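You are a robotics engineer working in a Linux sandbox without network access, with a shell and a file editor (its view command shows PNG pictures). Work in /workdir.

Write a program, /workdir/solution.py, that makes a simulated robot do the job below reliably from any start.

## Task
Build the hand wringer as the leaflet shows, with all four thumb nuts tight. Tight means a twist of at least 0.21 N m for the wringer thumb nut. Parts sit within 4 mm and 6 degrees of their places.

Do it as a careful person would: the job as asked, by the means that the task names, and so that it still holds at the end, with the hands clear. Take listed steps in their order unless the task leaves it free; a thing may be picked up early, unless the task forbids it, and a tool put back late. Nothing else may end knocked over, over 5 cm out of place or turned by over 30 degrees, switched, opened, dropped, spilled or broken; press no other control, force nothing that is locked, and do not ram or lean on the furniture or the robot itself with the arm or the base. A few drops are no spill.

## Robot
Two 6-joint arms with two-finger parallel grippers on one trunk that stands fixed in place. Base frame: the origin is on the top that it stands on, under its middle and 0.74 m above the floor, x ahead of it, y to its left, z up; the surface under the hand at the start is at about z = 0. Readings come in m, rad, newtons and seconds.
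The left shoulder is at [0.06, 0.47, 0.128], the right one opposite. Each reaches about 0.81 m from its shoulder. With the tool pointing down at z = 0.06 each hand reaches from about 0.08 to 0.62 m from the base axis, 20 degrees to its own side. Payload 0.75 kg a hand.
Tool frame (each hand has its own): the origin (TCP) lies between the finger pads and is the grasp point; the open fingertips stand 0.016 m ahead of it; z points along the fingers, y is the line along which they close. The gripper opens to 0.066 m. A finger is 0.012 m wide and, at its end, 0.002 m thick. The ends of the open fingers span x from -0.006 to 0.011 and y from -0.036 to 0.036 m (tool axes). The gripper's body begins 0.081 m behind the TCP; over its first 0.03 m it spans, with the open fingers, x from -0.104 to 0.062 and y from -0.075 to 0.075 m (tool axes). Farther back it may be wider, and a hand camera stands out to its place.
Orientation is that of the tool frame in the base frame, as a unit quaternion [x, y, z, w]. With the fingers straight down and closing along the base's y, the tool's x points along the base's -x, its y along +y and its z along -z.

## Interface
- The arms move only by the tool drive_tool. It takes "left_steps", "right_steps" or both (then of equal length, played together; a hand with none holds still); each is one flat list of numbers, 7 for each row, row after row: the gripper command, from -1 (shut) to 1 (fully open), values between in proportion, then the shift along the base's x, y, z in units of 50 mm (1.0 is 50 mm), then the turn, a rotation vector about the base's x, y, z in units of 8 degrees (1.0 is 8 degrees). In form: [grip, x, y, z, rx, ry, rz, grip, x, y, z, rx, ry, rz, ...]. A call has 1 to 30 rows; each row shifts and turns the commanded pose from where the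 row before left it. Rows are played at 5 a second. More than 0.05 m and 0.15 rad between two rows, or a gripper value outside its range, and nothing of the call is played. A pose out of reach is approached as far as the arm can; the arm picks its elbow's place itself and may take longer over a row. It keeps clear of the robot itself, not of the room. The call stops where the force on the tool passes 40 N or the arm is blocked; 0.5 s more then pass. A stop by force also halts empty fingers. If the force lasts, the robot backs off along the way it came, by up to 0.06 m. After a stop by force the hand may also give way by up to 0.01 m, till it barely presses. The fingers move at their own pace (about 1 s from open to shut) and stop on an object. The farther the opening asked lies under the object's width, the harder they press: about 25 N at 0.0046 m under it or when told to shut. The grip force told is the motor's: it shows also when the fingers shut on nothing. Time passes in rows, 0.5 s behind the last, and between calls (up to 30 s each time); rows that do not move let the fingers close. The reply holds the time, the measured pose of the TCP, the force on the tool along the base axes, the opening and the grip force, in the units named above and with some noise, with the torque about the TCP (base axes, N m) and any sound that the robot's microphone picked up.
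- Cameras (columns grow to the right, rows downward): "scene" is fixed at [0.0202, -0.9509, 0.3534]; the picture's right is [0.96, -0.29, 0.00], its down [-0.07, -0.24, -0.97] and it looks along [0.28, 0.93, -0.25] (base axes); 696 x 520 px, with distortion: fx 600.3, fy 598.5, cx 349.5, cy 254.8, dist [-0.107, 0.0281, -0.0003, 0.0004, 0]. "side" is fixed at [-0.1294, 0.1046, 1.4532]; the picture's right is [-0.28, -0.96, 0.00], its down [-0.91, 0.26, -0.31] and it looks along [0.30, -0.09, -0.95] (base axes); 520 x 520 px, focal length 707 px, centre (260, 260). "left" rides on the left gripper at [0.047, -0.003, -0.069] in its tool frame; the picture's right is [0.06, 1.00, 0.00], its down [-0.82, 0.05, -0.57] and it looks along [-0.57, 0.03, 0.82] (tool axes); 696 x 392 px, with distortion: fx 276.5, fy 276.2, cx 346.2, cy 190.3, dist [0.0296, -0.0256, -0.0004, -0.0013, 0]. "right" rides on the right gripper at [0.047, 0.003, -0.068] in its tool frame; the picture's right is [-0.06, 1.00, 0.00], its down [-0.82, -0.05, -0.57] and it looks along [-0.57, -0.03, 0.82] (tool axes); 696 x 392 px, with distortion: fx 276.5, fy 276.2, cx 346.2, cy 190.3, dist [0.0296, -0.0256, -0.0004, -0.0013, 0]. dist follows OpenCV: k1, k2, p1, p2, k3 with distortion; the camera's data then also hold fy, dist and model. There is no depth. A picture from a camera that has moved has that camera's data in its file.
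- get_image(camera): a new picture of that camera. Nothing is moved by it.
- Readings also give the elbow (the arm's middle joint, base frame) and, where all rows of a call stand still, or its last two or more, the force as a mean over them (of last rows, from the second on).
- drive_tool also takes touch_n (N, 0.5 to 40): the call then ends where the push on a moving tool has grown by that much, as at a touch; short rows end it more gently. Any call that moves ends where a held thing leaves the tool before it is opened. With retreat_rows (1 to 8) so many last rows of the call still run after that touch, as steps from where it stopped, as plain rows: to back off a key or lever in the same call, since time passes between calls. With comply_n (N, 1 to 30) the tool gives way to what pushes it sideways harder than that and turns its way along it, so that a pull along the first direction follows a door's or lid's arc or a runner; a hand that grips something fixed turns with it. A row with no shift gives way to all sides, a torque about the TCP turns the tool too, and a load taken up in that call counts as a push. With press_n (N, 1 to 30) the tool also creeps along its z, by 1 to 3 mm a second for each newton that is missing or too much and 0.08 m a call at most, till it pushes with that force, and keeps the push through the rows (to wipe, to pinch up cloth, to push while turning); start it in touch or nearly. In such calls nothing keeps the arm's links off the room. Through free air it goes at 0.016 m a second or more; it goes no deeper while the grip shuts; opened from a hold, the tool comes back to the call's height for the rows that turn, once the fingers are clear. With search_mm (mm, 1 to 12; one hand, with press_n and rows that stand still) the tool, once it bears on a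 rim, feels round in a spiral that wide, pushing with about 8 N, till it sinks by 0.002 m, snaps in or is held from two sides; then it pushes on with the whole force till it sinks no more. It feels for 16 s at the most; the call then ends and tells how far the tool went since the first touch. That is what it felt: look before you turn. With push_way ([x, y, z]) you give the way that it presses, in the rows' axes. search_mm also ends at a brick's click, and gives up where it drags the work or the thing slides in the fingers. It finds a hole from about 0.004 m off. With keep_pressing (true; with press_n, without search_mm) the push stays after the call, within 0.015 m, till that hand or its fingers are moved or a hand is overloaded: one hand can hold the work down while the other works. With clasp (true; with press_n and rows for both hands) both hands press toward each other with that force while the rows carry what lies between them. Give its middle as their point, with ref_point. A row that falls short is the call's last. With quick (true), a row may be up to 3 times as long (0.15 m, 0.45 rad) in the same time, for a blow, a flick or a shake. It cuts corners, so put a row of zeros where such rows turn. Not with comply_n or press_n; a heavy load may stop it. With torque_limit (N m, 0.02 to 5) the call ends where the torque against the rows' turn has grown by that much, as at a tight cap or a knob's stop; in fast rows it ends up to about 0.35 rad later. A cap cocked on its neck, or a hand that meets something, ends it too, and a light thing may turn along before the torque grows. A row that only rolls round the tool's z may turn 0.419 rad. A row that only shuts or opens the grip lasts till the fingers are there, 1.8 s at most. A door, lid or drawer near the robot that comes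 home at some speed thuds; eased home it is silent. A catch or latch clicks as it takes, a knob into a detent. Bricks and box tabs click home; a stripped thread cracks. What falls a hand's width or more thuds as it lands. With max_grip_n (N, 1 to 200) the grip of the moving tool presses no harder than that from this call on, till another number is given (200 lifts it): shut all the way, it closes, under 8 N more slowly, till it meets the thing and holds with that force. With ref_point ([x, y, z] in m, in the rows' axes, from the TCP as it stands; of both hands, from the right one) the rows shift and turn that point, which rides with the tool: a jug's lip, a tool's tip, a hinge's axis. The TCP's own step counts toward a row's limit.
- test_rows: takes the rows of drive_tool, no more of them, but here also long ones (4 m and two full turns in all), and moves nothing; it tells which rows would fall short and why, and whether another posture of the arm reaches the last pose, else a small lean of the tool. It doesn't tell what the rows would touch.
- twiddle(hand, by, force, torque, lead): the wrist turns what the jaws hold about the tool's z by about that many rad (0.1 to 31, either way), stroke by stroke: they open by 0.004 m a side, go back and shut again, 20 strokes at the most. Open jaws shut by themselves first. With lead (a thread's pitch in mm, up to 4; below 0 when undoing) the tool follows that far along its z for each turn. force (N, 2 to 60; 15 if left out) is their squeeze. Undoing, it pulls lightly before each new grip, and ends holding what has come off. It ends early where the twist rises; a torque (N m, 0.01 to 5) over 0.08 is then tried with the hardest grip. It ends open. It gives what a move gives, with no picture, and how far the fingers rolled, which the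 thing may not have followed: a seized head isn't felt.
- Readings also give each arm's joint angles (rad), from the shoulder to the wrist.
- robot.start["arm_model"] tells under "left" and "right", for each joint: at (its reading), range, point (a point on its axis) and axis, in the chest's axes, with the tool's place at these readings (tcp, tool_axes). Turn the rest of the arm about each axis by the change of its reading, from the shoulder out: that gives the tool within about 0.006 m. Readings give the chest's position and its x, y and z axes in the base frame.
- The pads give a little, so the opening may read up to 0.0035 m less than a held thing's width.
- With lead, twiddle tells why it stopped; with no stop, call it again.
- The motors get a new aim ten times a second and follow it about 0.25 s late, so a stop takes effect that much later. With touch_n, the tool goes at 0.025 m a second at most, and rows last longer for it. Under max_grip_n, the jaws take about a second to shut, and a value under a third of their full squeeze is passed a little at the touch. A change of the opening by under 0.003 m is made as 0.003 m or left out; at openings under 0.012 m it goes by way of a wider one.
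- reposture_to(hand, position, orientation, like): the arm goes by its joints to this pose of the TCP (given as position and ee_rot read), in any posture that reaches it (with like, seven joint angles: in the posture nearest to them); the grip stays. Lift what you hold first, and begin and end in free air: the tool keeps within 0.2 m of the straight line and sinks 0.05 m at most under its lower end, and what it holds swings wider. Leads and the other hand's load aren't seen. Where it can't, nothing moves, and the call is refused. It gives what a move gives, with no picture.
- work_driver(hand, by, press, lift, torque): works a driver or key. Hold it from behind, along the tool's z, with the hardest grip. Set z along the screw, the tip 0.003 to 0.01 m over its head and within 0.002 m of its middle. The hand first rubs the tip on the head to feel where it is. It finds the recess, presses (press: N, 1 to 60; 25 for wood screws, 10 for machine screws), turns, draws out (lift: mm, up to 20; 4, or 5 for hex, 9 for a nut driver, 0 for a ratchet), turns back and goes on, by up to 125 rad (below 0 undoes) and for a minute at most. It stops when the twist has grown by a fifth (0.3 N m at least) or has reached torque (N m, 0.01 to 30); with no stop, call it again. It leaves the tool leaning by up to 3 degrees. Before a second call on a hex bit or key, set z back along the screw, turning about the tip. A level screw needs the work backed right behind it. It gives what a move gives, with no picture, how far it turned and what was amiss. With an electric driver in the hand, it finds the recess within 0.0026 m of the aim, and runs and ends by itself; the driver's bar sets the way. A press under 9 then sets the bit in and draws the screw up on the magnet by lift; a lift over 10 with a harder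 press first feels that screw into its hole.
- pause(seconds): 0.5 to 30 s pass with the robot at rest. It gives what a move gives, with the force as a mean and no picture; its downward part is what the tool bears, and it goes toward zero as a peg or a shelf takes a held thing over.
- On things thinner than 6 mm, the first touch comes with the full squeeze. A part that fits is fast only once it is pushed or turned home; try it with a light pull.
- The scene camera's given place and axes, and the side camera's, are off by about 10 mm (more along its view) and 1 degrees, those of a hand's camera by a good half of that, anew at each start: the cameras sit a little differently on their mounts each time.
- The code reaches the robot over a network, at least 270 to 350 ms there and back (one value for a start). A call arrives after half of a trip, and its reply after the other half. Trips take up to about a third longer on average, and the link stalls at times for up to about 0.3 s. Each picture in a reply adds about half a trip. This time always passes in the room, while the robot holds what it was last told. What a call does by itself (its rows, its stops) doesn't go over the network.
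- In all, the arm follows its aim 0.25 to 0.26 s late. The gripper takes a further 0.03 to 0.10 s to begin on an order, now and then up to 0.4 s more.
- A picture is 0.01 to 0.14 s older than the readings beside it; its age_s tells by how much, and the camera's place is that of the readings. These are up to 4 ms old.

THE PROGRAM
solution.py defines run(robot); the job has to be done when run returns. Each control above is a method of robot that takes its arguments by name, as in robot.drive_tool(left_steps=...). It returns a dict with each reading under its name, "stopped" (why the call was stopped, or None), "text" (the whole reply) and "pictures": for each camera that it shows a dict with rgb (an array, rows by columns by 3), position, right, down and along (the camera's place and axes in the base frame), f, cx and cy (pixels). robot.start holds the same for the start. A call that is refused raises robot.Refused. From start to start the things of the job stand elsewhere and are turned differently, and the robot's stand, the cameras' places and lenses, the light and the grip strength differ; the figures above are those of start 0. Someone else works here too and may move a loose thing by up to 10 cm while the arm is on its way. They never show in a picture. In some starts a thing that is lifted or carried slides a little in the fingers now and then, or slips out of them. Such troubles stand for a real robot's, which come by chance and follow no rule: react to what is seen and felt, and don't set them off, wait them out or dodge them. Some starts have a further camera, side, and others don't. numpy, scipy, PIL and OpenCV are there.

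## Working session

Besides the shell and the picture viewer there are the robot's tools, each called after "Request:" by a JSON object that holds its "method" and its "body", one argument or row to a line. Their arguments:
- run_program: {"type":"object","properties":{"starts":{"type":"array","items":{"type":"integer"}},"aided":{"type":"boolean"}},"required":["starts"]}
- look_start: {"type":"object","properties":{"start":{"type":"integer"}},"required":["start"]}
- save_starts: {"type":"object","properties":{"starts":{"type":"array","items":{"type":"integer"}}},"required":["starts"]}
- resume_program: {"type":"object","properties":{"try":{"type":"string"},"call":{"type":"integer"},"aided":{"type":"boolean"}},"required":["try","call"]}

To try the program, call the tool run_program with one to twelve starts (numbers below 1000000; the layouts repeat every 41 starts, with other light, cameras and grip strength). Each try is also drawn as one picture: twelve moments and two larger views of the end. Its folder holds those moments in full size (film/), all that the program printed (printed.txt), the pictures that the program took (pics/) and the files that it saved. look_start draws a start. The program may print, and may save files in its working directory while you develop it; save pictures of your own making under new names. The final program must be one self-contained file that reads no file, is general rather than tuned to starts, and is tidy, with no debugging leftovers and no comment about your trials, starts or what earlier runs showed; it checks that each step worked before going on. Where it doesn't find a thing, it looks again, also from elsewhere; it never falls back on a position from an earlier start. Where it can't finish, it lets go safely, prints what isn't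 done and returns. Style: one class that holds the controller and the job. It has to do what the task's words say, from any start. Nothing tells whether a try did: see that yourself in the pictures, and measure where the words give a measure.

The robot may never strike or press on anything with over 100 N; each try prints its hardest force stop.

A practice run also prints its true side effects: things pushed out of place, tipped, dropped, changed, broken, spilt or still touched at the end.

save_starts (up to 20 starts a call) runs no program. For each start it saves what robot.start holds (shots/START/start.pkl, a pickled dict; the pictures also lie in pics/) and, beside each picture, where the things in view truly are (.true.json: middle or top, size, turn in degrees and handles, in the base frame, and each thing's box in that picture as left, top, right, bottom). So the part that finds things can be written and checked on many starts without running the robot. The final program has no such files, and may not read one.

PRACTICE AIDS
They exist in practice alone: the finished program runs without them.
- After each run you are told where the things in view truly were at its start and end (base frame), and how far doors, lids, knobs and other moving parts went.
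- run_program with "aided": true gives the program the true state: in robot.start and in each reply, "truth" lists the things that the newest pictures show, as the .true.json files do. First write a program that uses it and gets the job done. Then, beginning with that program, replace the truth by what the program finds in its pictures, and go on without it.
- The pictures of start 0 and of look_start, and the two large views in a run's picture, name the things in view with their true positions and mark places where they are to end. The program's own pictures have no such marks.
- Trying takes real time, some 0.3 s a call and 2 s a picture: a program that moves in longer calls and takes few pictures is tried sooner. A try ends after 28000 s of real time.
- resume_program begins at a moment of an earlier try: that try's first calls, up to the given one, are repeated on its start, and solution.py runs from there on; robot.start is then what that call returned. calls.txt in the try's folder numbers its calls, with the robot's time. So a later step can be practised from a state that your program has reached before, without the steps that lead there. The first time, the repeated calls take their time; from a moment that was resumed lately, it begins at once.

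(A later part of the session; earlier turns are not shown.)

```bash
cd /workdir; cat src/a_geom.py src/b_shape.py src/c_pic.py
```

```text
"""Builds the hand wringer with two arms, guided by the cameras on the hands."""
from types import SimpleNamespace as Record

import cv2
import numpy as np
from scipy.optimize import least_squares
from scipy.spatial.transform import Rotation

MM = 0.001
X, Y, Z = np.eye(3)
MAT_TOP = 9 * MM
MOVING_JOINTS = [0, 1, 3, 4, 5, 6]


# ---------------------------------------------------------------- rigid motions

def turn(rotvec):
    return cv2.Rodrigues(np.asarray(rotvec, float))[0]


def rotvec_of(matrix):
    return Rotation.from_matrix(matrix[..., :3, :3]).as_rotvec()


def frame(origin=(0, 0, 0), axes=np.eye(3)):
    """One pose, or many where origins or axes come as arrays."""
    pose = np.zeros(np.broadcast_shapes(np.shape(origin)[:-1], np.shape(axes)[:-2]) + (4, 4))
    pose[..., :3, :3], pose[..., :3, 3], pose[..., 3, 3] = axes, origin, 1
    return pose


def inverse(pose):
    return frame(-pose[:3, :3].T @ pose[:3, 3], pose[:3, :3].T)


def carry(pose, points):
    return np.asarray(points) @ pose[:3, :3].T + pose[:3, 3]


def nudged(pose, step):
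    """The pose shifted by step[:3] and turned about its own origin by step[3:], both in the outer axes."""
    return frame(pose[:3, 3] + step[:3], turn(step[3:]) @ pose[:3, :3])


def step_between(start, end):
    return np.concatenate([end[..., :3, 3] - start[..., :3, 3],
                           rotvec_of(end[..., :3, :3] @ np.swapaxes(start[..., :3, :3], -1, -2))], -1)


def unit(vector):
    return vector / (np.linalg.norm(vector, axis=-1, keepdims=True) + 1e-12)


def yawed(degrees):
    return turn(Z * np.radians(degrees))


def heading(vector):
    return np.degrees(np.arctan2(vector[1], vector[0]))


def angle_between(a, b):
    return np.degrees(np.arccos(np.clip(unit(a) @ unit(b), -1, 1)))


def swing(a, b):
    """The smallest rotation that takes direction a to direction b."""
    return turn(unit(np.cross(a, b)) * np.radians(angle_between(a, b)))


# ---------------------------------------------------------------- shapes made of boxes and cylinders

def inside(shape, points):
    hit = np.zeros(len(points), bool)
    for low, high in shape.boxes:
        hit |= np.all((points > low) & (points < high), axis=1)
    for centre, axis, radius, half in shape.cylinders:
        offset = points - centre
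        hit |= (abs(offset[:, axis]) < half) & ((offset ** 2).sum(1) - offset[:, axis] ** 2 < radius ** 2)
    return hit


def make_shape(boxes=(), cylinders=(), holes=(), spacing=3.0):
    """A solid with sample points on its creases; all measures are given in mm.

    A box is (x0, x1, y0, y1, z0, z1), a cylinder (centre, axis, radius, length), a hole's mouth (centre, axis, radius).
    """
    shape = Record(boxes=[np.array(b, float).reshape(3, 2).T * MM for b in boxes],
                   cylinders=[(np.array(c) * MM, a, r * MM, n * MM / 2) for c, a, r, n in cylinders],
                   spacing=spacing * MM)
    eye, samples = np.eye(3), []

    def add_circle(centre, axis, radius, is_hole):
        count = max(16, int(2 * np.pi * radius / shape.spacing * (1.5 if is_hole else 1)))
        angle = (np.arange(count)[:, None] + 0.5) * 2 * np.pi / count
        out = np.cos(angle) * eye[axis - 2] + np.sin(angle) * eye[axis - 1]
        samples.append((centre + radius * out, np.cross(eye[axis], out), out, np.full(count, is_hole)))

    for corners in shape.boxes:
        for axis in range(3):
            length = corners[1, axis] - corners[0, axis]
            count = max(2, int(round(length / shape.spacing)))
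            for i, j in np.ndindex(2, 2):
                points = np.empty((count, 3))
                points[:, axis] = corners[0, axis] + length * (np.arange(count) + 0.5) / count
                points[:, axis - 2], points[:, axis - 1] = corners[i, axis - 2], corners[j, axis - 1]
                samples.append((points, np.tile(eye[axis], (count, 1)), np.tile(eye[axis - 1], (count, 1)),
                                np.zeros(count, bool)))
    for centre, axis, radius, half in shape.cylinders:
        for side in (-1, 1):
            add_circle(centre + side * half * eye[axis], axis, radius, False)
    for centre, axis, radius in holes:
        add_circle(np.array(centre) * MM, axis, radius * MM, True)
    points, along, across, is_hole = (np.concatenate(part) for part in zip(*samples))
    solid = sum(inside(shape, points + 0.1 * MM * (i * across + j * np.cross(along, across))).astype(int)
                for i in (-1, 1) for j in (-1, 1))
    keep = is_hole | (solid % 2 == 1)
    shape.points, shape.along, shape.is_hole = points[keep], along[keep], is_hole[keep]
    shape.low, shape.high, shape.hulls = points.min(0), points.max(0), hull_points(shape)
    return shape


def blocked(shape, points, eye, grow=-0.15 * MM):
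    """Which sight lines from the points to the eye pass through the shape (all in the shape's frame)."""
    ray = eye - points
    ray = np.where(abs(ray) < 1e-9, 1e-9, ray)
    hit = np.zeros(len(points), bool)
    for low, high in shape.boxes:
        a, b = (low - grow - points) / ray, (high + grow - points) / ray
        hit |= np.maximum(np.minimum(a, b).max(1), 0) < np.minimum(np.maximum(a, b).min(1), 1)
    for centre, axis, radius, half in shape.cylinders:
        offset, flat = points - centre, [axis - 2, axis - 1]
        a, b = (-half - grow - offset[:, axis]) / ray[:, axis], (half + grow - offset[:, axis]) / ray[:, axis]
        square = (ray[:, flat] ** 2).sum(1)
        middle = -(ray[:, flat] * offset[:, flat]).sum(1) / square
        spread = middle ** 2 - ((offset[:, flat] ** 2).sum(1) - (radius + grow) ** 2) / square
        root = np.sqrt(np.maximum(spread, 0))
        enter = np.maximum(np.maximum(np.minimum(a, b), middle - root), 0)
        hit |= (spread > 0) & (enter < np.minimum(np.minimum(np.maximum(a, b), middle + root), 1))
    return hit


def edge_samples(shape, eye):
    """Creases and cylinder outlines as seen from the eye: points, directions, and which lie on a hole's mouth."""
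    points, along = [shape.points], [shape.along]
    for centre, axis, radius, half in shape.cylinders:
        direction = np.eye(3)[axis]
        toward = (eye - centre) * (1 - direction)
        cosine = min(1.0, radius / max(np.linalg.norm(toward), 1e-9))
        count = max(2, int(round(2 * half / shape.spacing)))
        line = centre + direction * half * (2 * (np.arange(count)[:, None] + 0.5) / count - 1)
        for side in (-1, 1):
            out = cosine * unit(toward) + side * np.sqrt(1 - cosine ** 2) * np.cross(direction, unit(toward))
            points.append(line + radius * out)
            along.append(np.tile(direction, (count, 1)))
    points = np.concatenate(points)
    return points, np.concatenate(along), np.r_[shape.is_hole, np.zeros(len(points) - len(shape.points), bool)]


def distance_to(shape, points):
    """The distance of points from the shape's surface; negative inside."""
    def combined(gaps):
        return np.linalg.norm(np.maximum(gaps, 0), axis=-1) + np.minimum(gaps.max(-1), 0)

    found = [combined(np.maximum(low - points, points - high)) for low, high in shape.boxes]
    for centre, axis, radius, half in shape.cylinders:
        offset = points - centre
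        found.append(combined(np.stack([np.hypot(offset[..., axis - 2], offset[..., axis - 1]) - radius,
                                        abs(offset[..., axis]) - half], -1)))
    return np.min(found, axis=0)


def hull_points(shape):
    """For each box and cylinder of a shape, points that span it."""
    angle = np.arange(16)[:, None] * np.pi / 8
    hulls = [np.array([corners[pick, range(3)] for pick in np.ndindex(2, 2, 2)]) for corners in shape.boxes]
    for centre, axis, radius, half in shape.cylinders:
        ring = centre + radius * (np.cos(angle) * np.eye(3)[axis - 2] + np.sin(angle) * np.eye(3)[axis - 1])
        hulls.append(np.r_[ring - half * np.eye(3)[axis], ring + half * np.eye(3)[axis]])
    return hulls


# ---------------------------------------------------------------- pictures

def make_view(picture):
    """A picture without lens distortion, with the camera's stated pose (x right, y down, z ahead)."""
    focal = np.array([picture['f'], picture.get('fy', picture['f'])])
    centre = np.array([picture['cx'], picture['cy']], float)
    matrix = np.array([[focal[0], 0, centre[0]], [0, focal[1], centre[1]], [0, 0, 1]])
    rgb = np.asarray(picture['rgb'], np.float32)
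    size = rgb.shape[1::-1]
    maps = cv2.initUndistortRectifyMap(matrix, np.array(picture.get('dist', [0.0] * 5), float), None, matrix, size,
                                       cv2.CV_32FC1)
    rgb = np.clip(cv2.remap(rgb, *maps, cv2.INTER_CUBIC, borderMode=cv2.BORDER_REPLICATE), 0, 255)
    framed = (maps[0] > 1) & (maps[0] < size[0] - 2) & (maps[1] > 1) & (maps[1] < size[1] - 2)
    u, _, v = np.linalg.svd(np.c_[picture['right'], picture['down'], picture['along']])
    return Record(rgb=cv2.GaussianBlur(rgb, (0, 0), 0.6), focal=focal, centre=centre, framed=framed, usable=framed,
                  pose=frame(picture['position'], u @ v))


def project(view, points):
    seen = carry(inverse(view.pose), points)
    return seen[..., :2] / np.maximum(seen[..., 2:], 1e-3) * view.focal + view.centre


def sight(view, pixels):
    """The directions that the pixels look along."""
    flat = (np.asarray(pixels, float) - view.centre) / view.focal
    return np.concatenate([flat, np.ones(flat.shape[:-1] + (1,))], -1) @ view.pose[:3, :3].T


def point_at_height(view, pixels, height):
    ray = sight(view, pixels)
    return view.pose[:3, 3] + ray * (height - view.pose[2, 3]) / np.minimum(ray[..., 2:], -1e-3)


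def sample(image, pixels):
    flat = np.asarray(pixels, np.float32).reshape(-1, 2)
    padded = np.zeros((-(-len(flat) // 256) * 256 or 256, 2), np.float32)
    padded[:len(flat)] = flat
    values = cv2.remap(image, padded.reshape(-1, 256, 2), None, cv2.INTER_LINEAR, borderMode=cv2.BORDER_REPLICATE)
    return values.reshape(len(padded), -1)[:len(flat)].reshape(np.shape(pixels)[:-1] + image.shape[2:])


def is_usable(view, pixels):
    column, row = np.round(pixels).astype(int).T
    height, width = view.usable.shape
    within = (column >= 0) & (column < width) & (row >= 0) & (row < height)
    return within & view.usable[np.clip(row, 0, height - 1), np.clip(column, 0, width - 1)]


def silhouette(view, shape, pose, corner=(0, 0), size=None):
    """Which pixels the shape covers, in a window of the picture."""
    mask = np.zeros(view.usable.shape if size is None else size[::-1], np.uint8)
    for hull in shape.hulls:
        pixels = np.clip(project(view, carry(pose, hull)) - corner, -4000, 4000)
        cv2.fillConvexPoly(mask, cv2.convexHull(np.round(pixels * 8).astype(np.int32)), 1, cv2.LINE_8, 3)
    return mask


def visible_edges(view, shape, pose, covers=()):
    """The edge samples of a shape that show in a view, where other things (with shape and pose) may cover them."""
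    eye = carry(inverse(pose), view.pose[:3, 3])
    points, along, is_hole = edge_samples(shape, eye)
    facing = ~blocked(shape, points, eye)
    placed = carry(pose, points)
    ahead = (placed - view.pose[:3, 3]) @ view.pose[:3, 2] > 0.02
    index = np.flatnonzero(facing & ahead & is_usable(view, project(view, placed)))
    for cover in covers:
        back = inverse(cover.pose)
        index = index[~blocked(cover.shape, carry(back, placed[index]), carry(back, view.pose[:3, 3]), 0.7 * MM)]
    pixels = project(view, placed[index])
    run = project(view, carry(pose, points[index] + along[index] * 0.1 * MM)) - pixels
    extent = np.linalg.norm(run, axis=1) * shape.spacing / (0.1 * MM)
    return Record(index=index, points=points[index], pixels=pixels, normals=unit(run)[:, ::-1] * (1, -1),
                  weights=np.clip(extent / 4, 0.05, 1), is_hole=is_hole[index], share=len(index) / max(1, facing.sum()))


def contrast(change, level):
    """How marked a change of colour is at a given colour; a change of tint counts more than one of shade."""
    level = level + 12
    power = (level ** 2).sum(-1)
    shade = (change * level).sum(-1) / power
    return np.sqrt(shade ** 2 + 2.5 ** 2 * ((change - shade[..., None] * level) ** 2).sum(-1) / power), np.sqrt(power)


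def find_edges(view, edges, reach):
    """For each edge sample the three likeliest edges in the picture: their offsets along the normal and strengths."""
    offsets = np.arange(-reach - 1, reach + 1.01, 0.5)
    line = edges.pixels[:, None] + offsets[None, :, None] * edges.normals[:, None]
    aside = edges.normals[:, None, ::-1] * (1.2, -1.2)
    colours = sum(sample(view.rgb, line + k * aside) for k in (-1, 0, 1)) / 3
    strength, level = contrast(colours[:, 2:] - colours[:, :-2], colours[:, 1:-1])
    sharpness = strength * level
    before, here, after, offsets = sharpness[:, :-2], sharpness[:, 1:-1], sharpness[:, 2:], offsets[2:-2]
    peaks = np.where((here > before) & (here >= after), strength[:, 1:-1], 0)
    exact = offsets + 0.25 * (before - after) / np.minimum(before - 2 * here + after, -1e-9)
    best = np.argsort(-peaks * np.exp(-0.5 * (offsets / reach) ** 2), axis=1)[:, :3]
    strength = np.take_along_axis(peaks, best, 1)
    edges.offsets = np.where(strength > 0, np.take_along_axis(exact, best, 1), 99)
    edges.strengths = strength ** 2 / (strength ** 2 + 0.05 ** 2)
    return edges


def edge_misfit(view, edges, pose, spread):
    """How far each sample at this pose lies from its likeliest edge, how much that counts, and its slopes by the pose."""
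    placed = carry(pose, edges.points)
    seen = carry(inverse(view.pose), placed)
    moved = ((project(view, placed) - edges.pixels) * edges.normals).sum(1)
    gaps = edges.offsets - moved[:, None]
    likely = edges.strengths / (1 + (gaps / spread) ** 2) ** 2
    pick = np.arange(len(gaps)), likely.argmax(1)
    scaled = edges.normals * view.focal / seen[:, 2:]
    slope = np.c_[scaled, -(scaled * seen[:, :2]).sum(1) / seen[:, 2]] @ view.pose[:3, :3].T
    return gaps[pick], likely[pick] * edges.weights, np.c_[slope, np.cross(placed - pose[:3, 3], slope)]


def firmness(shift_mm, turn_degrees, axes=np.eye(3)):
    """How firmly a pose is believed, from its likely errors along and about the given axes."""
    spread = np.r_[np.broadcast_to(shift_mm, 3) * MM, np.radians(np.broadcast_to(turn_degrees, 3))]
    basis = np.kron(np.eye(2), axes)
    return basis @ np.diag(spread ** -2.0) @ basis.T


def fit_pose(view, shape, pose, belief, covers=(), reach=6, believed=None):
    """Moves a shape till its edges lie on those of the picture, starting within reach pixels of them."""
    believed = pose if believed is None else believed
    stages = [(r, max(0.7, r / 2.5 - 0.2)) for r in (16, 11, 8, 5, 3.5, 2.5, 2) if r <= max(reach, 2.5)]
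    for width, spread in stages:
        edges = visible_edges(view, shape, pose, covers)
        if len(edges.index) < 8:
            return Record(pose=pose, firmness=np.zeros((6, 6)), support=0.0, evidence=0.0, share=0.0)
        find_edges(view, edges, width)
        for _ in range(3):
            gaps, weights, slopes = edge_misfit(view, edges, pose, spread)
            weighted = slopes.T * weights * 0.5 / spread ** 2
            pose = nudged(pose, np.linalg.solve(weighted @ slopes + belief,
                                                weighted @ gaps + belief @ step_between(pose, believed)))
    matched = edge_misfit(view, edges, pose, 1.5)[1].sum()
    return Record(pose=pose, firmness=weighted @ slopes, support=matched / edges.weights.sum(),
                  evidence=matched - 0.3 * edges.weights.sum(), share=edges.share)
```

```bash
cd /workdir; cat src/d_arm.py src/e_fingers.py src/f_calib.py src/g_search.py; cat vis.py models.py truth.py
```

```text
# ---------------------------------------------------------------- arm kinematics

def make_arm(start, hand):
    """An arm's measures, from the model that the robot gives: waist, shoulder, elbow and a three-joint wrist."""
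    model = start['arm_model'][hand]
    mirror = model['axis'][0][2]
    signs = np.array([mirror, 1, 1, mirror, 1, mirror])
    points, at = np.array(model['point']), signs * np.array(model['at'])[MOVING_JOINTS]
    upper = points[3] - points[1]
    outward = np.cos(at[0]) * upper[0] + np.sin(at[0]) * upper[1]
    return Record(hand=hand, side=1 if hand == 'left' else -1, signs=signs,
                  limits=np.array(model['range'])[MOVING_JOINTS],
                  shoulder=points[1] + start['chest position'], bend=np.arctan2(outward, upper[2]) - at[1],
                  upper=np.linalg.norm(upper), fore=np.linalg.norm(points[5] - points[3]),
                  last=np.linalg.norm(np.array(model['tcp']) - points[5]))


def spun(axis, angles):
    """Rotations about the y (1) or z (2) axis, for any array of angles."""
    matrix = np.zeros(np.shape(angles) + (3, 3))
    matrix[..., axis, axis] = 1
    matrix[..., axis - 2, axis - 2] = matrix[..., axis - 1, axis - 1] = np.cos(angles)
    matrix[..., axis - 1, axis - 2], matrix[..., axis - 2, axis - 1] = np.sin(angles), -np.sin(angles)
    return matrix


def linkage(arm, joints):
    """Elbow, wrist, joint axes and tool pose for one or many sets of joint angles."""
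    q = np.moveaxis(np.asarray(joints, float), -1, 0)
    waist = spun(2, q[0])
    fore = waist @ spun(1, q[1] + q[2])
    rolled = fore @ spun(2, q[3])
    axes = rolled @ spun(1, q[4]) @ spun(2, q[5])
    elbow = arm.shoulder + arm.upper * (waist @ spun(1, q[1] + arm.bend))[..., 2]
    wrist = elbow + arm.fore * fore[..., 2]
    hinges = np.stack([waist[..., 2], waist[..., 1], waist[..., 1], fore[..., 2], rolled[..., 1], axes[..., 2]], -2)
    return Record(elbow=elbow, wrist=wrist, hinges=hinges, tool=frame(wrist + arm.last * axes[..., 2], axes))


def joints_for(arm, poses):
    """Joint angles for one or many tool poses, elbow up, and by how much (rad) they stay within the arm's range."""
    reach = poses[..., :3, 3] - arm.last * poses[..., :3, 2] - arm.shoulder
    span = np.linalg.norm(reach, axis=-1)
    cosine = (span ** 2 - arm.upper ** 2 - arm.fore ** 2) / (2 * arm.upper * arm.fore)
    fold = np.arccos(np.clip(cosine, -1, 1))
    waist = np.arctan2(reach[..., 1], reach[..., 0])
    lean = np.arccos(reach[..., 2] / span) - np.arctan2(arm.fore * np.sin(fold), arm.upper + arm.fore * np.cos(fold))
    rest = np.swapaxes(spun(2, waist) @ spun(1, lean + fold), -1, -2) @ poses[..., :3, :3]
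    joints = np.stack([waist, lean - arm.bend, fold + arm.bend, np.arctan2(rest[..., 1, 2], rest[..., 0, 2]),
                       np.arccos(np.clip(rest[..., 2, 2], -1, 1)), np.arctan2(rest[..., 2, 1], -rest[..., 2, 0])], -1)
    spare = np.minimum(joints - arm.limits[:, 0], arm.limits[:, 1] - joints).min(-1)
    return joints, np.min([spare, fold - 0.2 - np.maximum(cosine - 1, 0), joints[..., 4] - 0.25,
                           2.2 - abs(joints[..., 3])], axis=0)


def gravity_torques(arm, joints, load=0.0):
    """Roughly what gravity asks of each joint (N m), with a load (kg) at the fingers."""
    links = linkage(arm, joints)
    tip = links.tool[..., :3, 3]
    pivots = np.stack([links.elbow * 0 + arm.shoulder] * 2 + [links.elbow] + [links.wrist] * 3, -2)
    masses = (((arm.shoulder + links.elbow) / 2, 0.8, 2), ((links.elbow + links.wrist) / 2, 0.6, 3),
              (0.55 * links.wrist + 0.45 * tip, 0.8, 6), (tip, load, 6))
    return sum(mass * (np.arange(6) < borne) * (np.cross(centre[..., None, :] - pivots, -9.81 * Z) * links.hinges).sum(-1)
               for centre, mass, borne in masses)


# ---------------------------------------------------------------- the fingers in the hand's own camera

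FINGER_OUTLINE = np.array([(11.2, 18.0, -20), (4.7, 0, 16), (-5.7, 0, 16), (-18.6, 3.5, -20)]) * MM


def finger_outlines(width):
    return [(FINGER_OUTLINE + Y * width / 2) * (1, side, 1) for side in (-1, 1)]


def mask_fingers(view, tool, width):
    mask = np.zeros(view.framed.shape, np.uint8)
    for outline in finger_outlines(width):
        outer, near, far, inner = project(view, carry(tool, outline))
        outer, inner = near + 900 * unit(outer - near), far + 900 * unit(inner - far)
        cv2.fillPoly(mask, [np.round([outer, near, far, inner, outer + inner - far]).astype(np.int32)], 1)
    view.usable = view.framed & (cv2.dilate(mask, np.ones((7, 7))) == 0)


def find_camera_mount(views, stated, width):
    """Where the camera truly sits on the tool, from the fingers' outline in the mean of several pictures."""
    view = Record(**{**vars(views[0]), 'pose': stated, 'usable': views[0].framed,
                     'rgb': sum(each.rgb for each in views) / len(views)})
    points, along = [], []
    for side, outline in zip((-1, 1), finger_outlines(width)):
        for start, end, count in zip(outline, outline[1:], (16, 8, 16)):
            points.append(start + (end - start) * np.linspace(0.1, 0.9, count)[:, None])
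            along.append(np.tile(unit(end - start) * side, (count, 1)))
    fingers = Record(points=np.concatenate(points), along=np.concatenate(along), is_hole=np.zeros(80, bool),
                     boxes=[], cylinders=[], spacing=2 * MM)
    edges = visible_edges(view, fingers, frame())
    shade = np.log(cv2.GaussianBlur(view.rgb.sum(2), (0, 0), 1.5) + 20)
    best = (-1, None)
    for depth in range(-30, 31, 2):
        shifts = np.array([(a, b, depth) for a in range(-16, 17) for b in range(-18, 19)]) * MM @ stated[:3, :3].T
        pixels = project(view, edges.points + shifts[:, None])
        steps = sample(shade, pixels + 3 * edges.normals) - sample(shade, pixels - 3 * edges.normals)
        scores = abs(np.clip(steps, -1, 1).mean(1))
        best = max(best, (scores.max(), tuple(shifts[scores.argmax()])))
    fit = fit_pose(view, fingers, frame(best[1]), firmness(10, 0.3), believed=frame())
    return inverse(fit.pose) @ stated


# ---------------------------------------------------------------- where the hands truly are

# An arm's errors: offsets of its joints (rad), how they bend under torque (rad / N m), and a step of the camera's mount.
ERROR_SPREAD = np.r_[[0.03] * 6, 1e-6, 0.003, 0.004, 0.01, 0.015, 1e-6, [0.6 * MM] * 3, [0.006] * 3]


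def true_joints(arm, joints, errors):
    return joints + errors[:6] + errors[6:12] * gravity_torques(arm, joints)


def true_tool(arm, joints):
    return linkage(arm, true_joints(arm, joints, arm.errors)).tool


def readings_for(arm, poses):
    """The joint readings at which the tool truly takes the poses, and how far they stay within the arm's range."""
    wanted, spare = joints_for(arm, poses)
    joints = wanted - (true_joints(arm, wanted, arm.errors) - wanted)
    return joints, np.minimum(spare, joints[..., 2] - arm.bend - 0.17)


def camera_mount(arm, errors):
    """The camera's pose on the tool; the step turns it about the fingertips, whose place in the picture is well known."""
    return frame(errors[12:15], turn(errors[15:18])) @ arm.mount


def make_sighting(arm, view, fit):
    """What a fit of the station in one view tells about the arm."""
    back = np.kron(np.eye(2), view.pose[:3, :3].T)
    firm = back @ fit.firmness @ back.T
    firm = firm @ np.linalg.inv(np.eye(6) + np.linalg.inv(firmness(0.6, 0.08)) @ firm)
    values, vectors = np.linalg.eigh((firm + firm.T) / 2)
    return Record(arm=arm, joints=view.joints, seen=inverse(view.pose) @ fit.pose,
                  root=(vectors * np.sqrt(np.maximum(values, 0))).T)


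def calibrate(arms, sightings, station):
    """Fits both arms' errors and the station's place to all sightings; returns the station's pose."""
    spread = np.r_[ERROR_SPREAD, ERROR_SPREAD, 0.1, 0.1, 0.1]

    def placed(values):
        return frame((values[36], values[37], MAT_TOP), turn(Z * values[38]))

    def misfits(values):
        rows = [(values - np.r_[np.zeros(36), start[36:]]) / spread]
        for arm, errors in zip(arms, (values[:18], values[18:36])):
            own = [each for each in sightings if each.arm is arm]
            if own:
                tools = linkage(arm, true_joints(arm, np.array([each.joints for each in own]), errors)).tool
                expected = np.linalg.inv(tools @ camera_mount(arm, errors)) @ placed(values)
                steps = step_between(expected, np.array([each.seen for each in own]))
                rows.append(np.einsum('nij,nj->ni', np.array([each.root for each in own]), steps).ravel())
        return np.concatenate(rows)

    start = np.r_[arms[0].errors, arms[1].errors, station[:2, 3], np.radians(heading(station[:, 0]))]
    values = least_squares(misfits, start, x_scale=spread, loss='soft_l1', f_scale=2.5, max_nfev=12).x
    arms[0].errors, arms[1].errors = values[:18], values[18:36]
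    return placed(values)


# ---------------------------------------------------------------- searching a picture for a shape

def edge_field(view):
    """How marked an edge runs through each pixel, as a vector at twice the edge's angle."""
    if not hasattr(view, 'field'):
        smooth = cv2.GaussianBlur(view.rgb, (0, 0), 0.8)
        across, down = (cv2.Sobel(smooth, cv2.CV_32F, *order, scale=0.125) for order in ((1, 0), (0, 1)))
        level = contrast(across, smooth)[0], contrast(down, smooth)[0]
        rising, falling = (contrast((across + sign * down) * np.float32(0.5 ** 0.5), smooth)[0] for sign in (1, -1))
        field = np.dstack([level[0] ** 2 - level[1] ** 2, rising ** 2 - falling ** 2])
        field *= (view.usable / (level[0] ** 2 + level[1] ** 2 + 0.035 ** 2))[..., None]
        view.field = cv2.GaussianBlur(field, (0, 0), 1.2)
    return view.field


def match_shape(view, shape, pose, likeness, reach):
    """Slides a shape over the picture by up to reach (m): its best level shift and how well colour and edges agree."""
    corners = project(view, carry(pose, np.concatenate(shape.hulls)))
    depth = (pose[:3, 3] - view.pose[:3, 3]) @ view.pose[:3, 2]
    slide = int(reach * view.focal[0] / max(depth, 0.05)) + 1
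    bounds = np.array(view.usable.shape[::-1])
    corner = np.maximum(corners.min(0) - 5, -slide).astype(int)
    size = np.minimum(corners.max(0) + 6, bounds + slide).astype(int) - corner
    if depth < 0.03 or size.min() < 4:
        return pose, -1.0
    body = silhouette(view, shape, pose, corner, tuple(size))
    rim = cv2.dilate(body, np.ones((7, 7))) - body
    template = np.zeros(body.shape + (3,), np.float32)
    template[..., 0] = body / max(body.sum(), 1) - rim / max(rim.sum(), 1)
    eye = carry(inverse(pose), view.pose[:3, 3])
    points, along, _ = edge_samples(shape, eye)
    facing = ~blocked(shape, points, eye)
    pixels = project(view, carry(pose, points[facing]))
    run = (project(view, carry(pose, points[facing] + along[facing] * 0.1 * MM)) - pixels) @ (1, 1j)
    column, row = np.round(pixels - corner).astype(int).T
    within = (column >= 0) & (column < size[0]) & (row >= 0) & (row < size[1])
    doubled = (-run ** 2 / (abs(run) + 1e-9) / (abs(run).sum() + 1e-9))[within]
    np.add.at(template, (row[within], column[within]), np.c_[0 * doubled.real, doubled.real, doubled.imag] * 1.5)
    window = np.zeros((size[1] + 2 * slide, size[0] + 2 * slide, 3), np.float32)
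    low, high = np.maximum(corner - slide, 0), np.minimum(corner + size + slide, bounds)
    source = np.s_[low[1]:high[1], low[0]:high[0]]
    low, high = low - corner + slide, high - corner + slide
    window[low[1]:high[1], low[0]:high[0]] = np.dstack([likeness[source], edge_field(view)[source]])
    _, score, _, place = cv2.minMaxLoc(cv2.matchTemplate(window, template, cv2.TM_CCORR))
    middle = point_at_height(view, project(view, pose[:3, 3]) + place - slide, pose[2, 3])
    return frame(middle, pose[:3, :3]), score


import glob
for f in sorted(glob.glob('/workdir/src/[a-y]_*.py')): exec(compile(open(f).read(),f,'exec'))
import pickle,json
from tile import tile
np.set_printoptions(precision=3,suppress=True,linewidth=200)
def draw(view,items,scale=2,gamma=0.8,dim=False):
    im=(255*(view.rgb[...,::-1]/255)**gamma).astype(np.uint8)
    if dim: im[~view.usable]//=2; im[~view.usable,0]+=60
    im=cv2.resize(im,None,fx=scale,fy=scale,interpolation=cv2.INTER_CUBIC)
    for px,col in items:
        for p in px:
            if abs(p).max()<5000: cv2.circle(im,tuple(int(v) for v in ((p+.5)*scale-.5)*16),12,col,-1,cv2.LINE_AA,4)
    return im
def around(v,shape,pose,scale=3,size=160,covers=(),text='',extra=(),dim=False):
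    c=project(v,pose[:3,3]); im=draw(v,[(visible_edges(v,shape,pose,covers).pixels,(0,255,0)),*extra],scale,dim=dim)
    x,y=(np.clip(c-size/2,0,np.array(v.usable.shape[::-1])-size)*scale).astype(int); im=im[y:y+int(size*scale),x:x+int(size*scale)].copy()
    cv2.putText(im,text,(3,14),0,.45,(255,255,0),1); return im
def loadlog(run):
    L=pickle.load(open(glob.glob('/workdir/runs/%s/log.pkl'%run)[0],'rb')); out=[]; last=None
    for e in L:
        if e[0]=='move': last=e[4]
        if e[0]=='pic':
            v=make_view(e[2]['pictures'][e[1]]); v.hand=e[1]; v.read=e[3] if len(e)>3 and e[3] else last; out.append(v)
    return L[0][1],out
def toolpose(r,h): return frame(r[h+'_position'],Rotation.from_quat(r[h+'_ee_rot']).as_matrix())
S5=(1,2,3,4,7,13,18,19,24,25,29,33)
from vis import *
def station_shape(d):
    D=Record(**d)
    b=[(-D.px,D.px,-D.py,D.py,0,D.pz),(-D.px-D.st,-D.px,-D.sy,D.sy,D.s0,D.s1)]
    if 'm0' in d: b+=[(D.m0,D.m1,D.m2,D.m3,-9,0)]
    c=[];m=[]
    for s in(-1,1):
        y=s*D.ry
        b+=[(-D.bx,-D.nx,y-D.by,y+D.by,D.pz,D.bz),(D.nx,D.bx,y-D.by,y+D.by,D.pz,D.bz),(-D.nx,D.nx,y-D.by,y+D.by,D.pz,D.nz)]
        b+=[(s*D.lx-D.lw,s*D.lx+D.lw,-D.ly,D.ly,D.pz,D.lz)]
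        for t in(-1,1):
            c+=[((t*D.rx,y,(D.bz+D.tz1)/2),2,D.rr,D.tz1-D.bz)]; m+=[((t*D.rx,y,D.tz0),2,D.rr),((t*D.rx,y,D.tz2),2,D.tr)]
    return make_shape(b,c,m,spacing=5)
dB=dict(px=60,py=120,pz=15,st=4,sy=50,s0=6,s1=15,ry=99,bx=40,nx=6,by=10,bz=56,nz=50.5,lx=46,lw=1.5,ly=60,lz=17.5,rx=28.2,rr=4,tz0=146.5,tz1=166.3,tz2=167.9,tr=3)
def dimfit(maker,d,free,obs,rounds=((5,2),(4,1.5),(3,1),(3,.7),(3,.7),(3,.7)),sig=3.0):
    # obs: Records with view,pose,belief,believed,covers
    d=dict(d); d00=dict(d)
    for reach,spread in rounds:
        S=maker(d); Sd=[]
        for k in free:
            for eps in(1e-3,-1e-3):
                S2=maker({**d,k:d[k]+eps})
                if len(S2.points)==len(S.points): break
            Sd.append((S2,eps))
        n=len(free); H=np.eye(n)/sig**2; b=np.array([(d00[k]-d[k])/sig**2 for k in free]); keep=[]
        for o in obs:
            v=o.view; f=fit_pose(v,S,o.pose,o.belief,o.covers,2.5 if reach<4 else 5,o.believed); o.pose=P=f.pose; o.fit=f
            if f.support==0: continue
            e=find_edges(v,visible_edges(v,S,P,o.covers),reach); g,w,J=edge_misfit(v,e,P,spread); w=w/spread**2*.3
            eye=carry(inverse(P),v.pose[:3,3]); K=[]; n0=len(edge_samples(S,eye)[0])
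            for S2,eps in Sd:
                p2=edge_samples(S2,eye)[0]
                K.append(((project(v,carry(P,p2[e.index]))-e.pixels)*e.normals).sum(1)/eps if len(p2)==n0 else np.zeros(len(g)))
            K=np.array(K).T; K[abs(K)>50]=0
            A=np.linalg.inv(J.T@(J*w[:,None])+o.belief); Bm=J.T@(K*w[:,None])
            H+=K.T@(K*w[:,None])-Bm.T@A@Bm; b+=K.T@(w*g)-Bm.T@A@(J.T@(w*g)+o.belief@step_between(P,o.believed)); keep.append((o,A,Bm,f.support))
        x=np.linalg.solve(H,b)*1.3
        for k,dx in zip(free,x): d[k]+=dx
        for o,A,Bm,sc in keep: o.pose=nudged(o.pose,-A@Bm@x)
    sd=np.sqrt(np.diag(np.linalg.inv(H)))
    print('n',len(keep),'support',np.mean([k[3] for k in keep]).round(3),' '.join('%s=%.2f(%.2f)'%(k,d[k],s) for k,s in zip(free,sd)))
    return d
def green(v):
    r,g,b=v.rgb.transpose(2,0,1)
    return (np.clip(((g-r)/(g+r+20)-0.03)/0.06,0,1)*v.usable).astype(np.float32)
def setup(run,S,verbose=False,base_only=None):
    st,V=loadlog(run); V=[v for v in V if v.hand!='scene' and v.hand!='side']; arms={}
    for h in('left','right'):
        A=arms[h]=make_arm(st,h); A.errors=np.zeros(18); A.stated=inverse(toolpose(st,h))@make_view(st['pictures'][h]).pose
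        W=[v for v in V if v.hand==h]
        A.mount=find_camera_mount([v for v in W if v.read[h+'_width']>.064][:8],A.stated,.066)
        for v in W:
            v.joints=joints_for(A,v.pose@inverse(A.stated))[0]; v.arm=A; place(v); mask_fingers(v,true_tool(A,v.joints),v.read[h+'_width'])
    B=frame((.42,0,MAT_TOP)); sights=[]; S0=base_only or S
    def share(v): return (silhouette(v,S0,B)*v.usable).sum()*visible_edges(v,S0,B).share**2
    for h in('right','left'):
        W=sorted([v for v in V if v.hand==h],key=lambda v:-share(v))
        for k,v in enumerate(W):
            place(v); P=B
            if k<2:
                for r in (.1,.02): P,sc=max((match_shape(v,S0,frame(P[:3,3],yawed(a)),green(v),r) for a in(-4,0,4)),key=lambda x:x[1])
                P=fit_pose(v,S0,P,firmness(20,4),reach=16).pose
            f=fit_pose(v,S,P,firmness(20,4) if k<2 else firmness(4,.7),reach=8); v.fit=f
            if verbose: print(h,k,round(f.support,2),round(f.share,2),step_between(B,f.pose)[:3]*1e3)
            if f.support>.4: sights.append(make_sighting(v.arm,v,f)); sights[-1].view=v; B=calibrate(list(arms.values()),sights,B)
    for v in V: place(v)
    return st,V,arms,B,sights
def place(v): v.pose=true_tool(v.arm,v.joints)@camera_mount(v.arm,v.arm.errors)
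import json,glob,pickle,numpy as np
def things(s):
    out=[]
    for f in sorted(glob.glob(f'shots/{s}/pics/*.true.json')):
        for t in json.load(open(f))['things']:
            if not any(o['name']==t['name'] and o['centre']==t['centre'] for o in out): out.append(t)
    return out
def start(s): return pickle.load(open(f'shots/{s}/start.pkl','rb'))
```

View /workdir/start0/pics/000_scene.png

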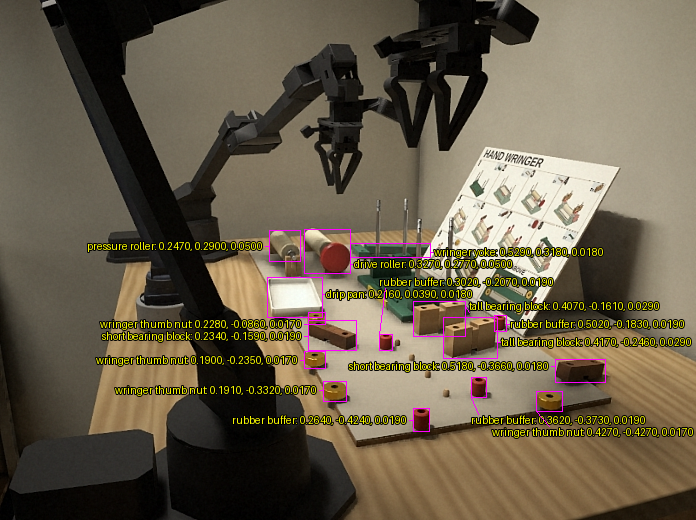

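View /workdir/start0/pics/000_side.png

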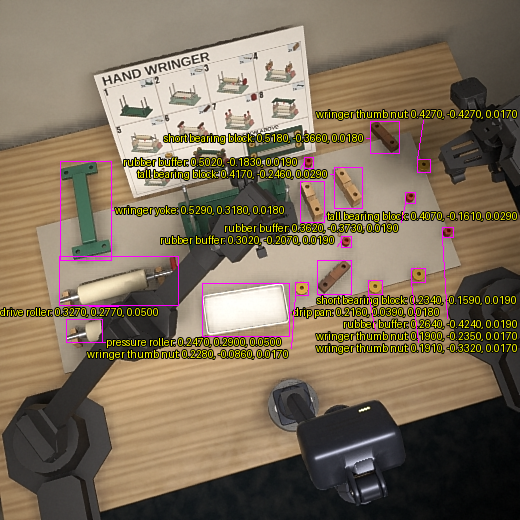

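```bash
cd /workdir; cat solution.py; cat tile.py t9.py kin.py; ls runs runs/005_start1 runs/005_start1/pics v; cat shots/0/pics/000_side.true.json | head -c 3000
```

```text
import sys; sys.path.insert(0,'/workdir')
from vis import *
from kin import ori
def run(robot):
    H=('left','right'); A={h:make_arm(robot.start,h) for h in H}; last=robot.start
    def tool(h): return frame(last[h+'_position'],Rotation.from_quat(last[h+'_ee_rot']).as_matrix())
    cmd={h:tool(h) for h in H}
    def go(legs,hold=1):
        nonlocal last
        rows={h:[] for h in H}
        for T,n in legs:
            for h in H:
                s=step_between(cmd[h],T[h])/n; cmd[h]=T[h]
                rows[h]+=[[1,*(s[:3]/.05),*(np.degrees(s[3:])/8)]]*n
        last=robot.drive_tool(**{h+'_steps':[float(x) for r in rows[h]+[[1,0,0,0,0,0,0]]*hold for x in r] for h in rows})
    P={h:frame((.41,.15*A[h].side,.22),ori()) for h in H}
    go([(P,14)])
    rng=np.random.default_rng(1); out=[]
    for off,n in (((0,0,.02),2),((0,0,.02),5),((0,0,.008),4),((-.005,.005,.015),1),((-.005,.005,.015),3),((-.005,.005,.015),8)):
        E={h:[] for h in H}
        for i in range(7):
            d=np.r_[rng.uniform(-.002,.002,3),0,0,0]
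            T={h:nudged(P[h],d) for h in H}
            go([({h:nudged(T[h],np.r_[np.array(off)*(1,-A[h].side,1)*(-1,1,1),0,0,0]) for h in H},2),(T,n)])
            for h in H: E[h].append(step_between(T[h],tool(h))*1e3)
        out.append((off,n,E))
    pickle.dump(out,open('log.pkl','wb'))
import sys,cv2,numpy as np
def tile(ims,cols,scale=1.0):
    ims=[cv2.resize(i,None,fx=scale,fy=scale,interpolation=cv2.INTER_AREA if scale<1 else cv2.INTER_CUBIC) for i in ims]
    h=max(i.shape[0] for i in ims);w=max(i.shape[1] for i in ims)
    rows=(len(ims)+cols-1)//cols
    o=np.zeros((rows*h,cols*w,3),np.uint8)
    for k,i in enumerate(ims):
        o[k//cols*h:k//cols*h+i.shape[0],k%cols*w:k%cols*w+i.shape[1]]=i
    return o
if __name__=='__main__':
    out,cols,scale=sys.argv[1],int(sys.argv[2]),float(sys.argv[3])
    ims=[]
    for f in sys.argv[4:]:
        i=cv2.imread(f); cv2.putText(i,'/'.join(f.split('/')[-3:]).replace('pics/','').replace('.png',''),(4,14),0,0.5,(0,255,255),1); ims.append(i)
    cv2.imwrite(out,tile(ims,cols,scale))
from vis import *
from tile import tile
from kin import ori
import json
def loadpng(f):
    d=json.load(open(f.replace('.png','.json'))); d['rgb']=cv2.imread(f)[...,::-1]; return make_view(d)
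if __name__=='__main__':
  f=sorted(glob.glob('runs/007_start2/pics/1*left.png')); ims=[]
  for x,yaw in ((f[0],90),(f[2],0)):
    v=loadpng(x); T=inverse(v.pose)@frame((.3,-.07,.216),ori(yaw))
    im=draw(v,[],5,.5)
    ax=(0,1,0) if yaw==90 else (1,0,0)
    for a in range(-100,101,20):
        for z in (16,0,-20,-40,-60,-80,-100,-120,-140):
            p=(project(v,carry(T,(np.array(ax)*a+(0,0,z))*MM))+.5)*5
            cv2.circle(im,tuple(int(k) for k in p),4,(0,0,255) if a and z else (0,255,0),-1)
    ims.append(im[200:1500,1050:2150])
  cv2.imwrite('v/a.png',tile(ims,2,.8))
import numpy as np
from scipy.spatial.transform import Rotation as Rot
def rv(w): return Rot.from_rotvec(w).as_matrix()
def vr(R): return Rot.from_matrix(R).as_rotvec()
DOWN=np.diag([-1.,1.,-1.])
def ori(yaw=0,pitch=0,roll=0):
    return Rot.from_euler('ZYX',[yaw,pitch,roll],degrees=True).as_matrix()@DOWN
IDX=[0,1,3,4,5,6]
class Arm:
    def __init__(s,start,h):
        m=start['arm_model'][h]; c=np.array([0,0,0.128])
        s.at=np.array(m['at'])[IDX]; s.rng=np.array(m['range'])[IDX]
        s.pt=np.array(m['point'])[IDX]+c; a=np.array(m['axis'])[IDX]; s.ax=a/np.linalg.norm(a,axis=1)[:,None]
        s.tcp=np.array(m['tcp'])+c; U,_,V=np.linalg.svd(np.array(m['tool_axes']).T); s.R0=U@V
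    def fk(s,q,full=False):
        R=np.eye(3);t=np.zeros(3);P=[];A=[]
        for i in range(6):
            P.append(R@s.pt[i]+t);A.append(R@s.ax[i])
            Ri=rv(s.ax[i]*(q[i]-s.at[i])); t=t+R@(s.pt[i]-Ri@s.pt[i]); R=R@Ri
        p=R@s.tcp+t
        if full: return p,R@s.R0,np.array(P),np.array(A)
        return p,R@s.R0
    def ik(s,p,R,q):
        q=np.array(q,float)
        for it in range(60):
            pp,RR,P,A=s.fk(q,True)
            e=np.r_[p-pp,0.2*vr(R@RR.T)]
            if np.linalg.norm(e)<1e-5: break
            J=np.r_[np.cross(A,pp-P).T,0.2*A.T]
            dq=J.T@np.linalg.solve(J@J.T+1e-5*np.eye(6),e)
            dq*=min(1,0.3/np.abs(dq).max())
            q=np.clip(q+dq,s.rng[:,0],s.rng[:,1])
        return q,np.linalg.norm(e)
runs:
003_start0
004_start8
005_start1
005_start13
005_start18
005_start19
005_start2
005_start24
005_start25
005_start29
005_start3
005_start33
005_start4
005_start7
006_start0
006_start1
006_start2
006_start3
007_start0
007_start1
007_start2
008_start1
008_start2

runs/005_start1:
calls.txt
film
film.png
log.pkl
pics
printed.txt
solution.py

runs/005_start1/pics:
000_left.json
000_left.png
000_right.json
000_right.png
000_scene.json
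000_scene.png
000_side.json
000_side.png
002_left.json
002_left.png
003_right.json
003_right.png
005_left.json
005_left.png
007_right.json
007_right.png
009_left.json
009_left.png
010_right.json
010_right.png
013_left.json
013_left.png
014_right.json
014_right.png
016_left.json
016_left.png
017_right.json
017_right.png
020_left.json
020_left.png
021_right.json
021_right.png
023_left.json
023_left.png
024_right.json
024_right.png
027_left.json
027_left.png
028_right.json
028_right.png
030_left.json
030_left.png
031_right.json
031_right.png
034_left.json
034_left.png
035_right.json
035_right.png
037_left.json
037_left.png
040_left.json
040_left.png
042_left.json
042_left.png
045_scene.json
045_scene.png
048_right.json
048_right.png
053_right.json
053_right.png
058_right.json
058_right.png

v:
a.png
b.png
{"time_s": 0.0, "things": [{"name": "drip pan", "centre": [0.216, 0.039, 0.018], "size": [0.172, 0.085, 0.017], "yaw": -96.0, "tilt": 0, "foot_top_z": [0.009, 0.026], "box": [202, 283, 289, 336]}, {"name": "drive roller", "centre": [0.327, 0.277, 0.05], "size": [0.25, 0.062, 0.062], "yaw": -90.0, "tilt": 11, "foot_top_z": [0.014, 0.087], "box": [59, 256, 178, 305]}, {"name": "pressure roller", "centre": [0.247, 0.29, 0.05], "size": [0.224, 0.04, 0.04], "yaw": -90.0, "tilt": 11, "foot_top_z": [0.027, 0.074], "box": [66, 319, 102, 342]}, {"name": "tall bearing block", "centre": [0.417, -0.246, 0.029], "size": [0.02, 0.08, 0.041], "yaw": 103.0, "tilt": 0, "foot_top_z": [0.009, 0.05], "box": [334, 167, 362, 208]}, {"name": "short bearing block", "centre": [0.234, -0.159, 0.019], "size": [0.02, 0.08, 0.02], "yaw": 29.0, "tilt": 0, "foot_top_z": [0.009, 0.029], "box": [317, 260, 351, 294]}, {"name": "tall bearing block", "centre": [0.407, -0.161, 0.029], "size": [0.02, 0.08, 0.041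], "yaw": -85.0, "tilt": 0, "foot_top_z": [0.009, 0.05], "box": [300, 181, 324, 222]}, {"name": "short bearing block", "centre": [0.518, -0.366, 0.018], "size": [0.02, 0.08, 0.02], "yaw": 108.0, "tilt": 11, "foot_top_z": [0.0, 0.035], "box": [370, 121, 399, 153]}, {"name": "wringer yoke", "centre": [0.529, 0.318, 0.018], "size": [0.222, 0.08, 0.02], "yaw": -2.0, "tilt": 4, "foot_top_z": [0.0, 0.036], "box": [60, 161, 111, 260]}, {"name": "rubber buffer", "centre": [0.362, -0.373, 0.019], "size": [0.018, 0.018, 0.02], "yaw": -178.0, "tilt": 0, "foot_top_z": [0.009, 0.029], "box": [405, 192, 415, 203]}, {"name": "rubber buffer", "centre": [0.502, -0.183, 0.019], "size": [0.018, 0.018, 0.02], "yaw": 0.0, "tilt": 0, "foot_top_z": [0.009, 0.029], "box": [304, 157, 313, 168]}, {"name": "rubber buffer", "centre": [0.302, -0.207, 0.019], "size": [0.018, 0.018, 0.02], "yaw": -171.0, "tilt": 0, "foot_top_z": [0.009, 0.029], "box": [341, 236, 351, 247]}, {"name": "rubber buffer", "centre": [0.264, -0.424, 0.019], "size": [0.018, 0.018, 0.02], "yaw": -24.0, "tilt": 0, "foot_top_z": [0.009, 0.029], "box": [442, 227, 453, 237]}, {"name": "wringer thumb nut", "centre": [0.19, -0.235, 0.017], "size": [0.028, 0.028, 0.015], "yaw": 61.0, "tilt": 0, "foot_top_z": [0.009, 0.024], "box": [368, 280, 382, 294]}, {"name": "wringer thumb nut", "centre": [0.191, -0.332, 0.017], "size": [0.028, 0.028, 0.015], "yaw": 12.0, "tilt": 0, "foot_top_z": [0.009, 0.024], "box": [411, 268, 425, 282]}, {"name": "wringer thumb nut", "centre": [0.228, -0.086, 0.017], "size": [0.028, 0.028, 0.015], "yaw": 82.0, "tilt": 0, "foot_top_z": [0.009, 0.024], "box": [295, 282, 308, 295]}, {"name": "wringer thumb nut", "centre": [0.427, -0.427, 0.017], "size": [0.028, 0.028, 0.015], "yaw": 118.0, "tilt": 0, "foot_top_z":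 [0.009, 0.024], "box": [417, 159, 430, 172]}]}
```

```bash
cd /workdir; ls runs/003_start0/pics/*.png | wc -l; python tile.py v/a.png 5 0.5 $(ls runs/003_start0/pics/*.png | grep -v 000_ | head -40); ls pics | head
```

```text
28
```

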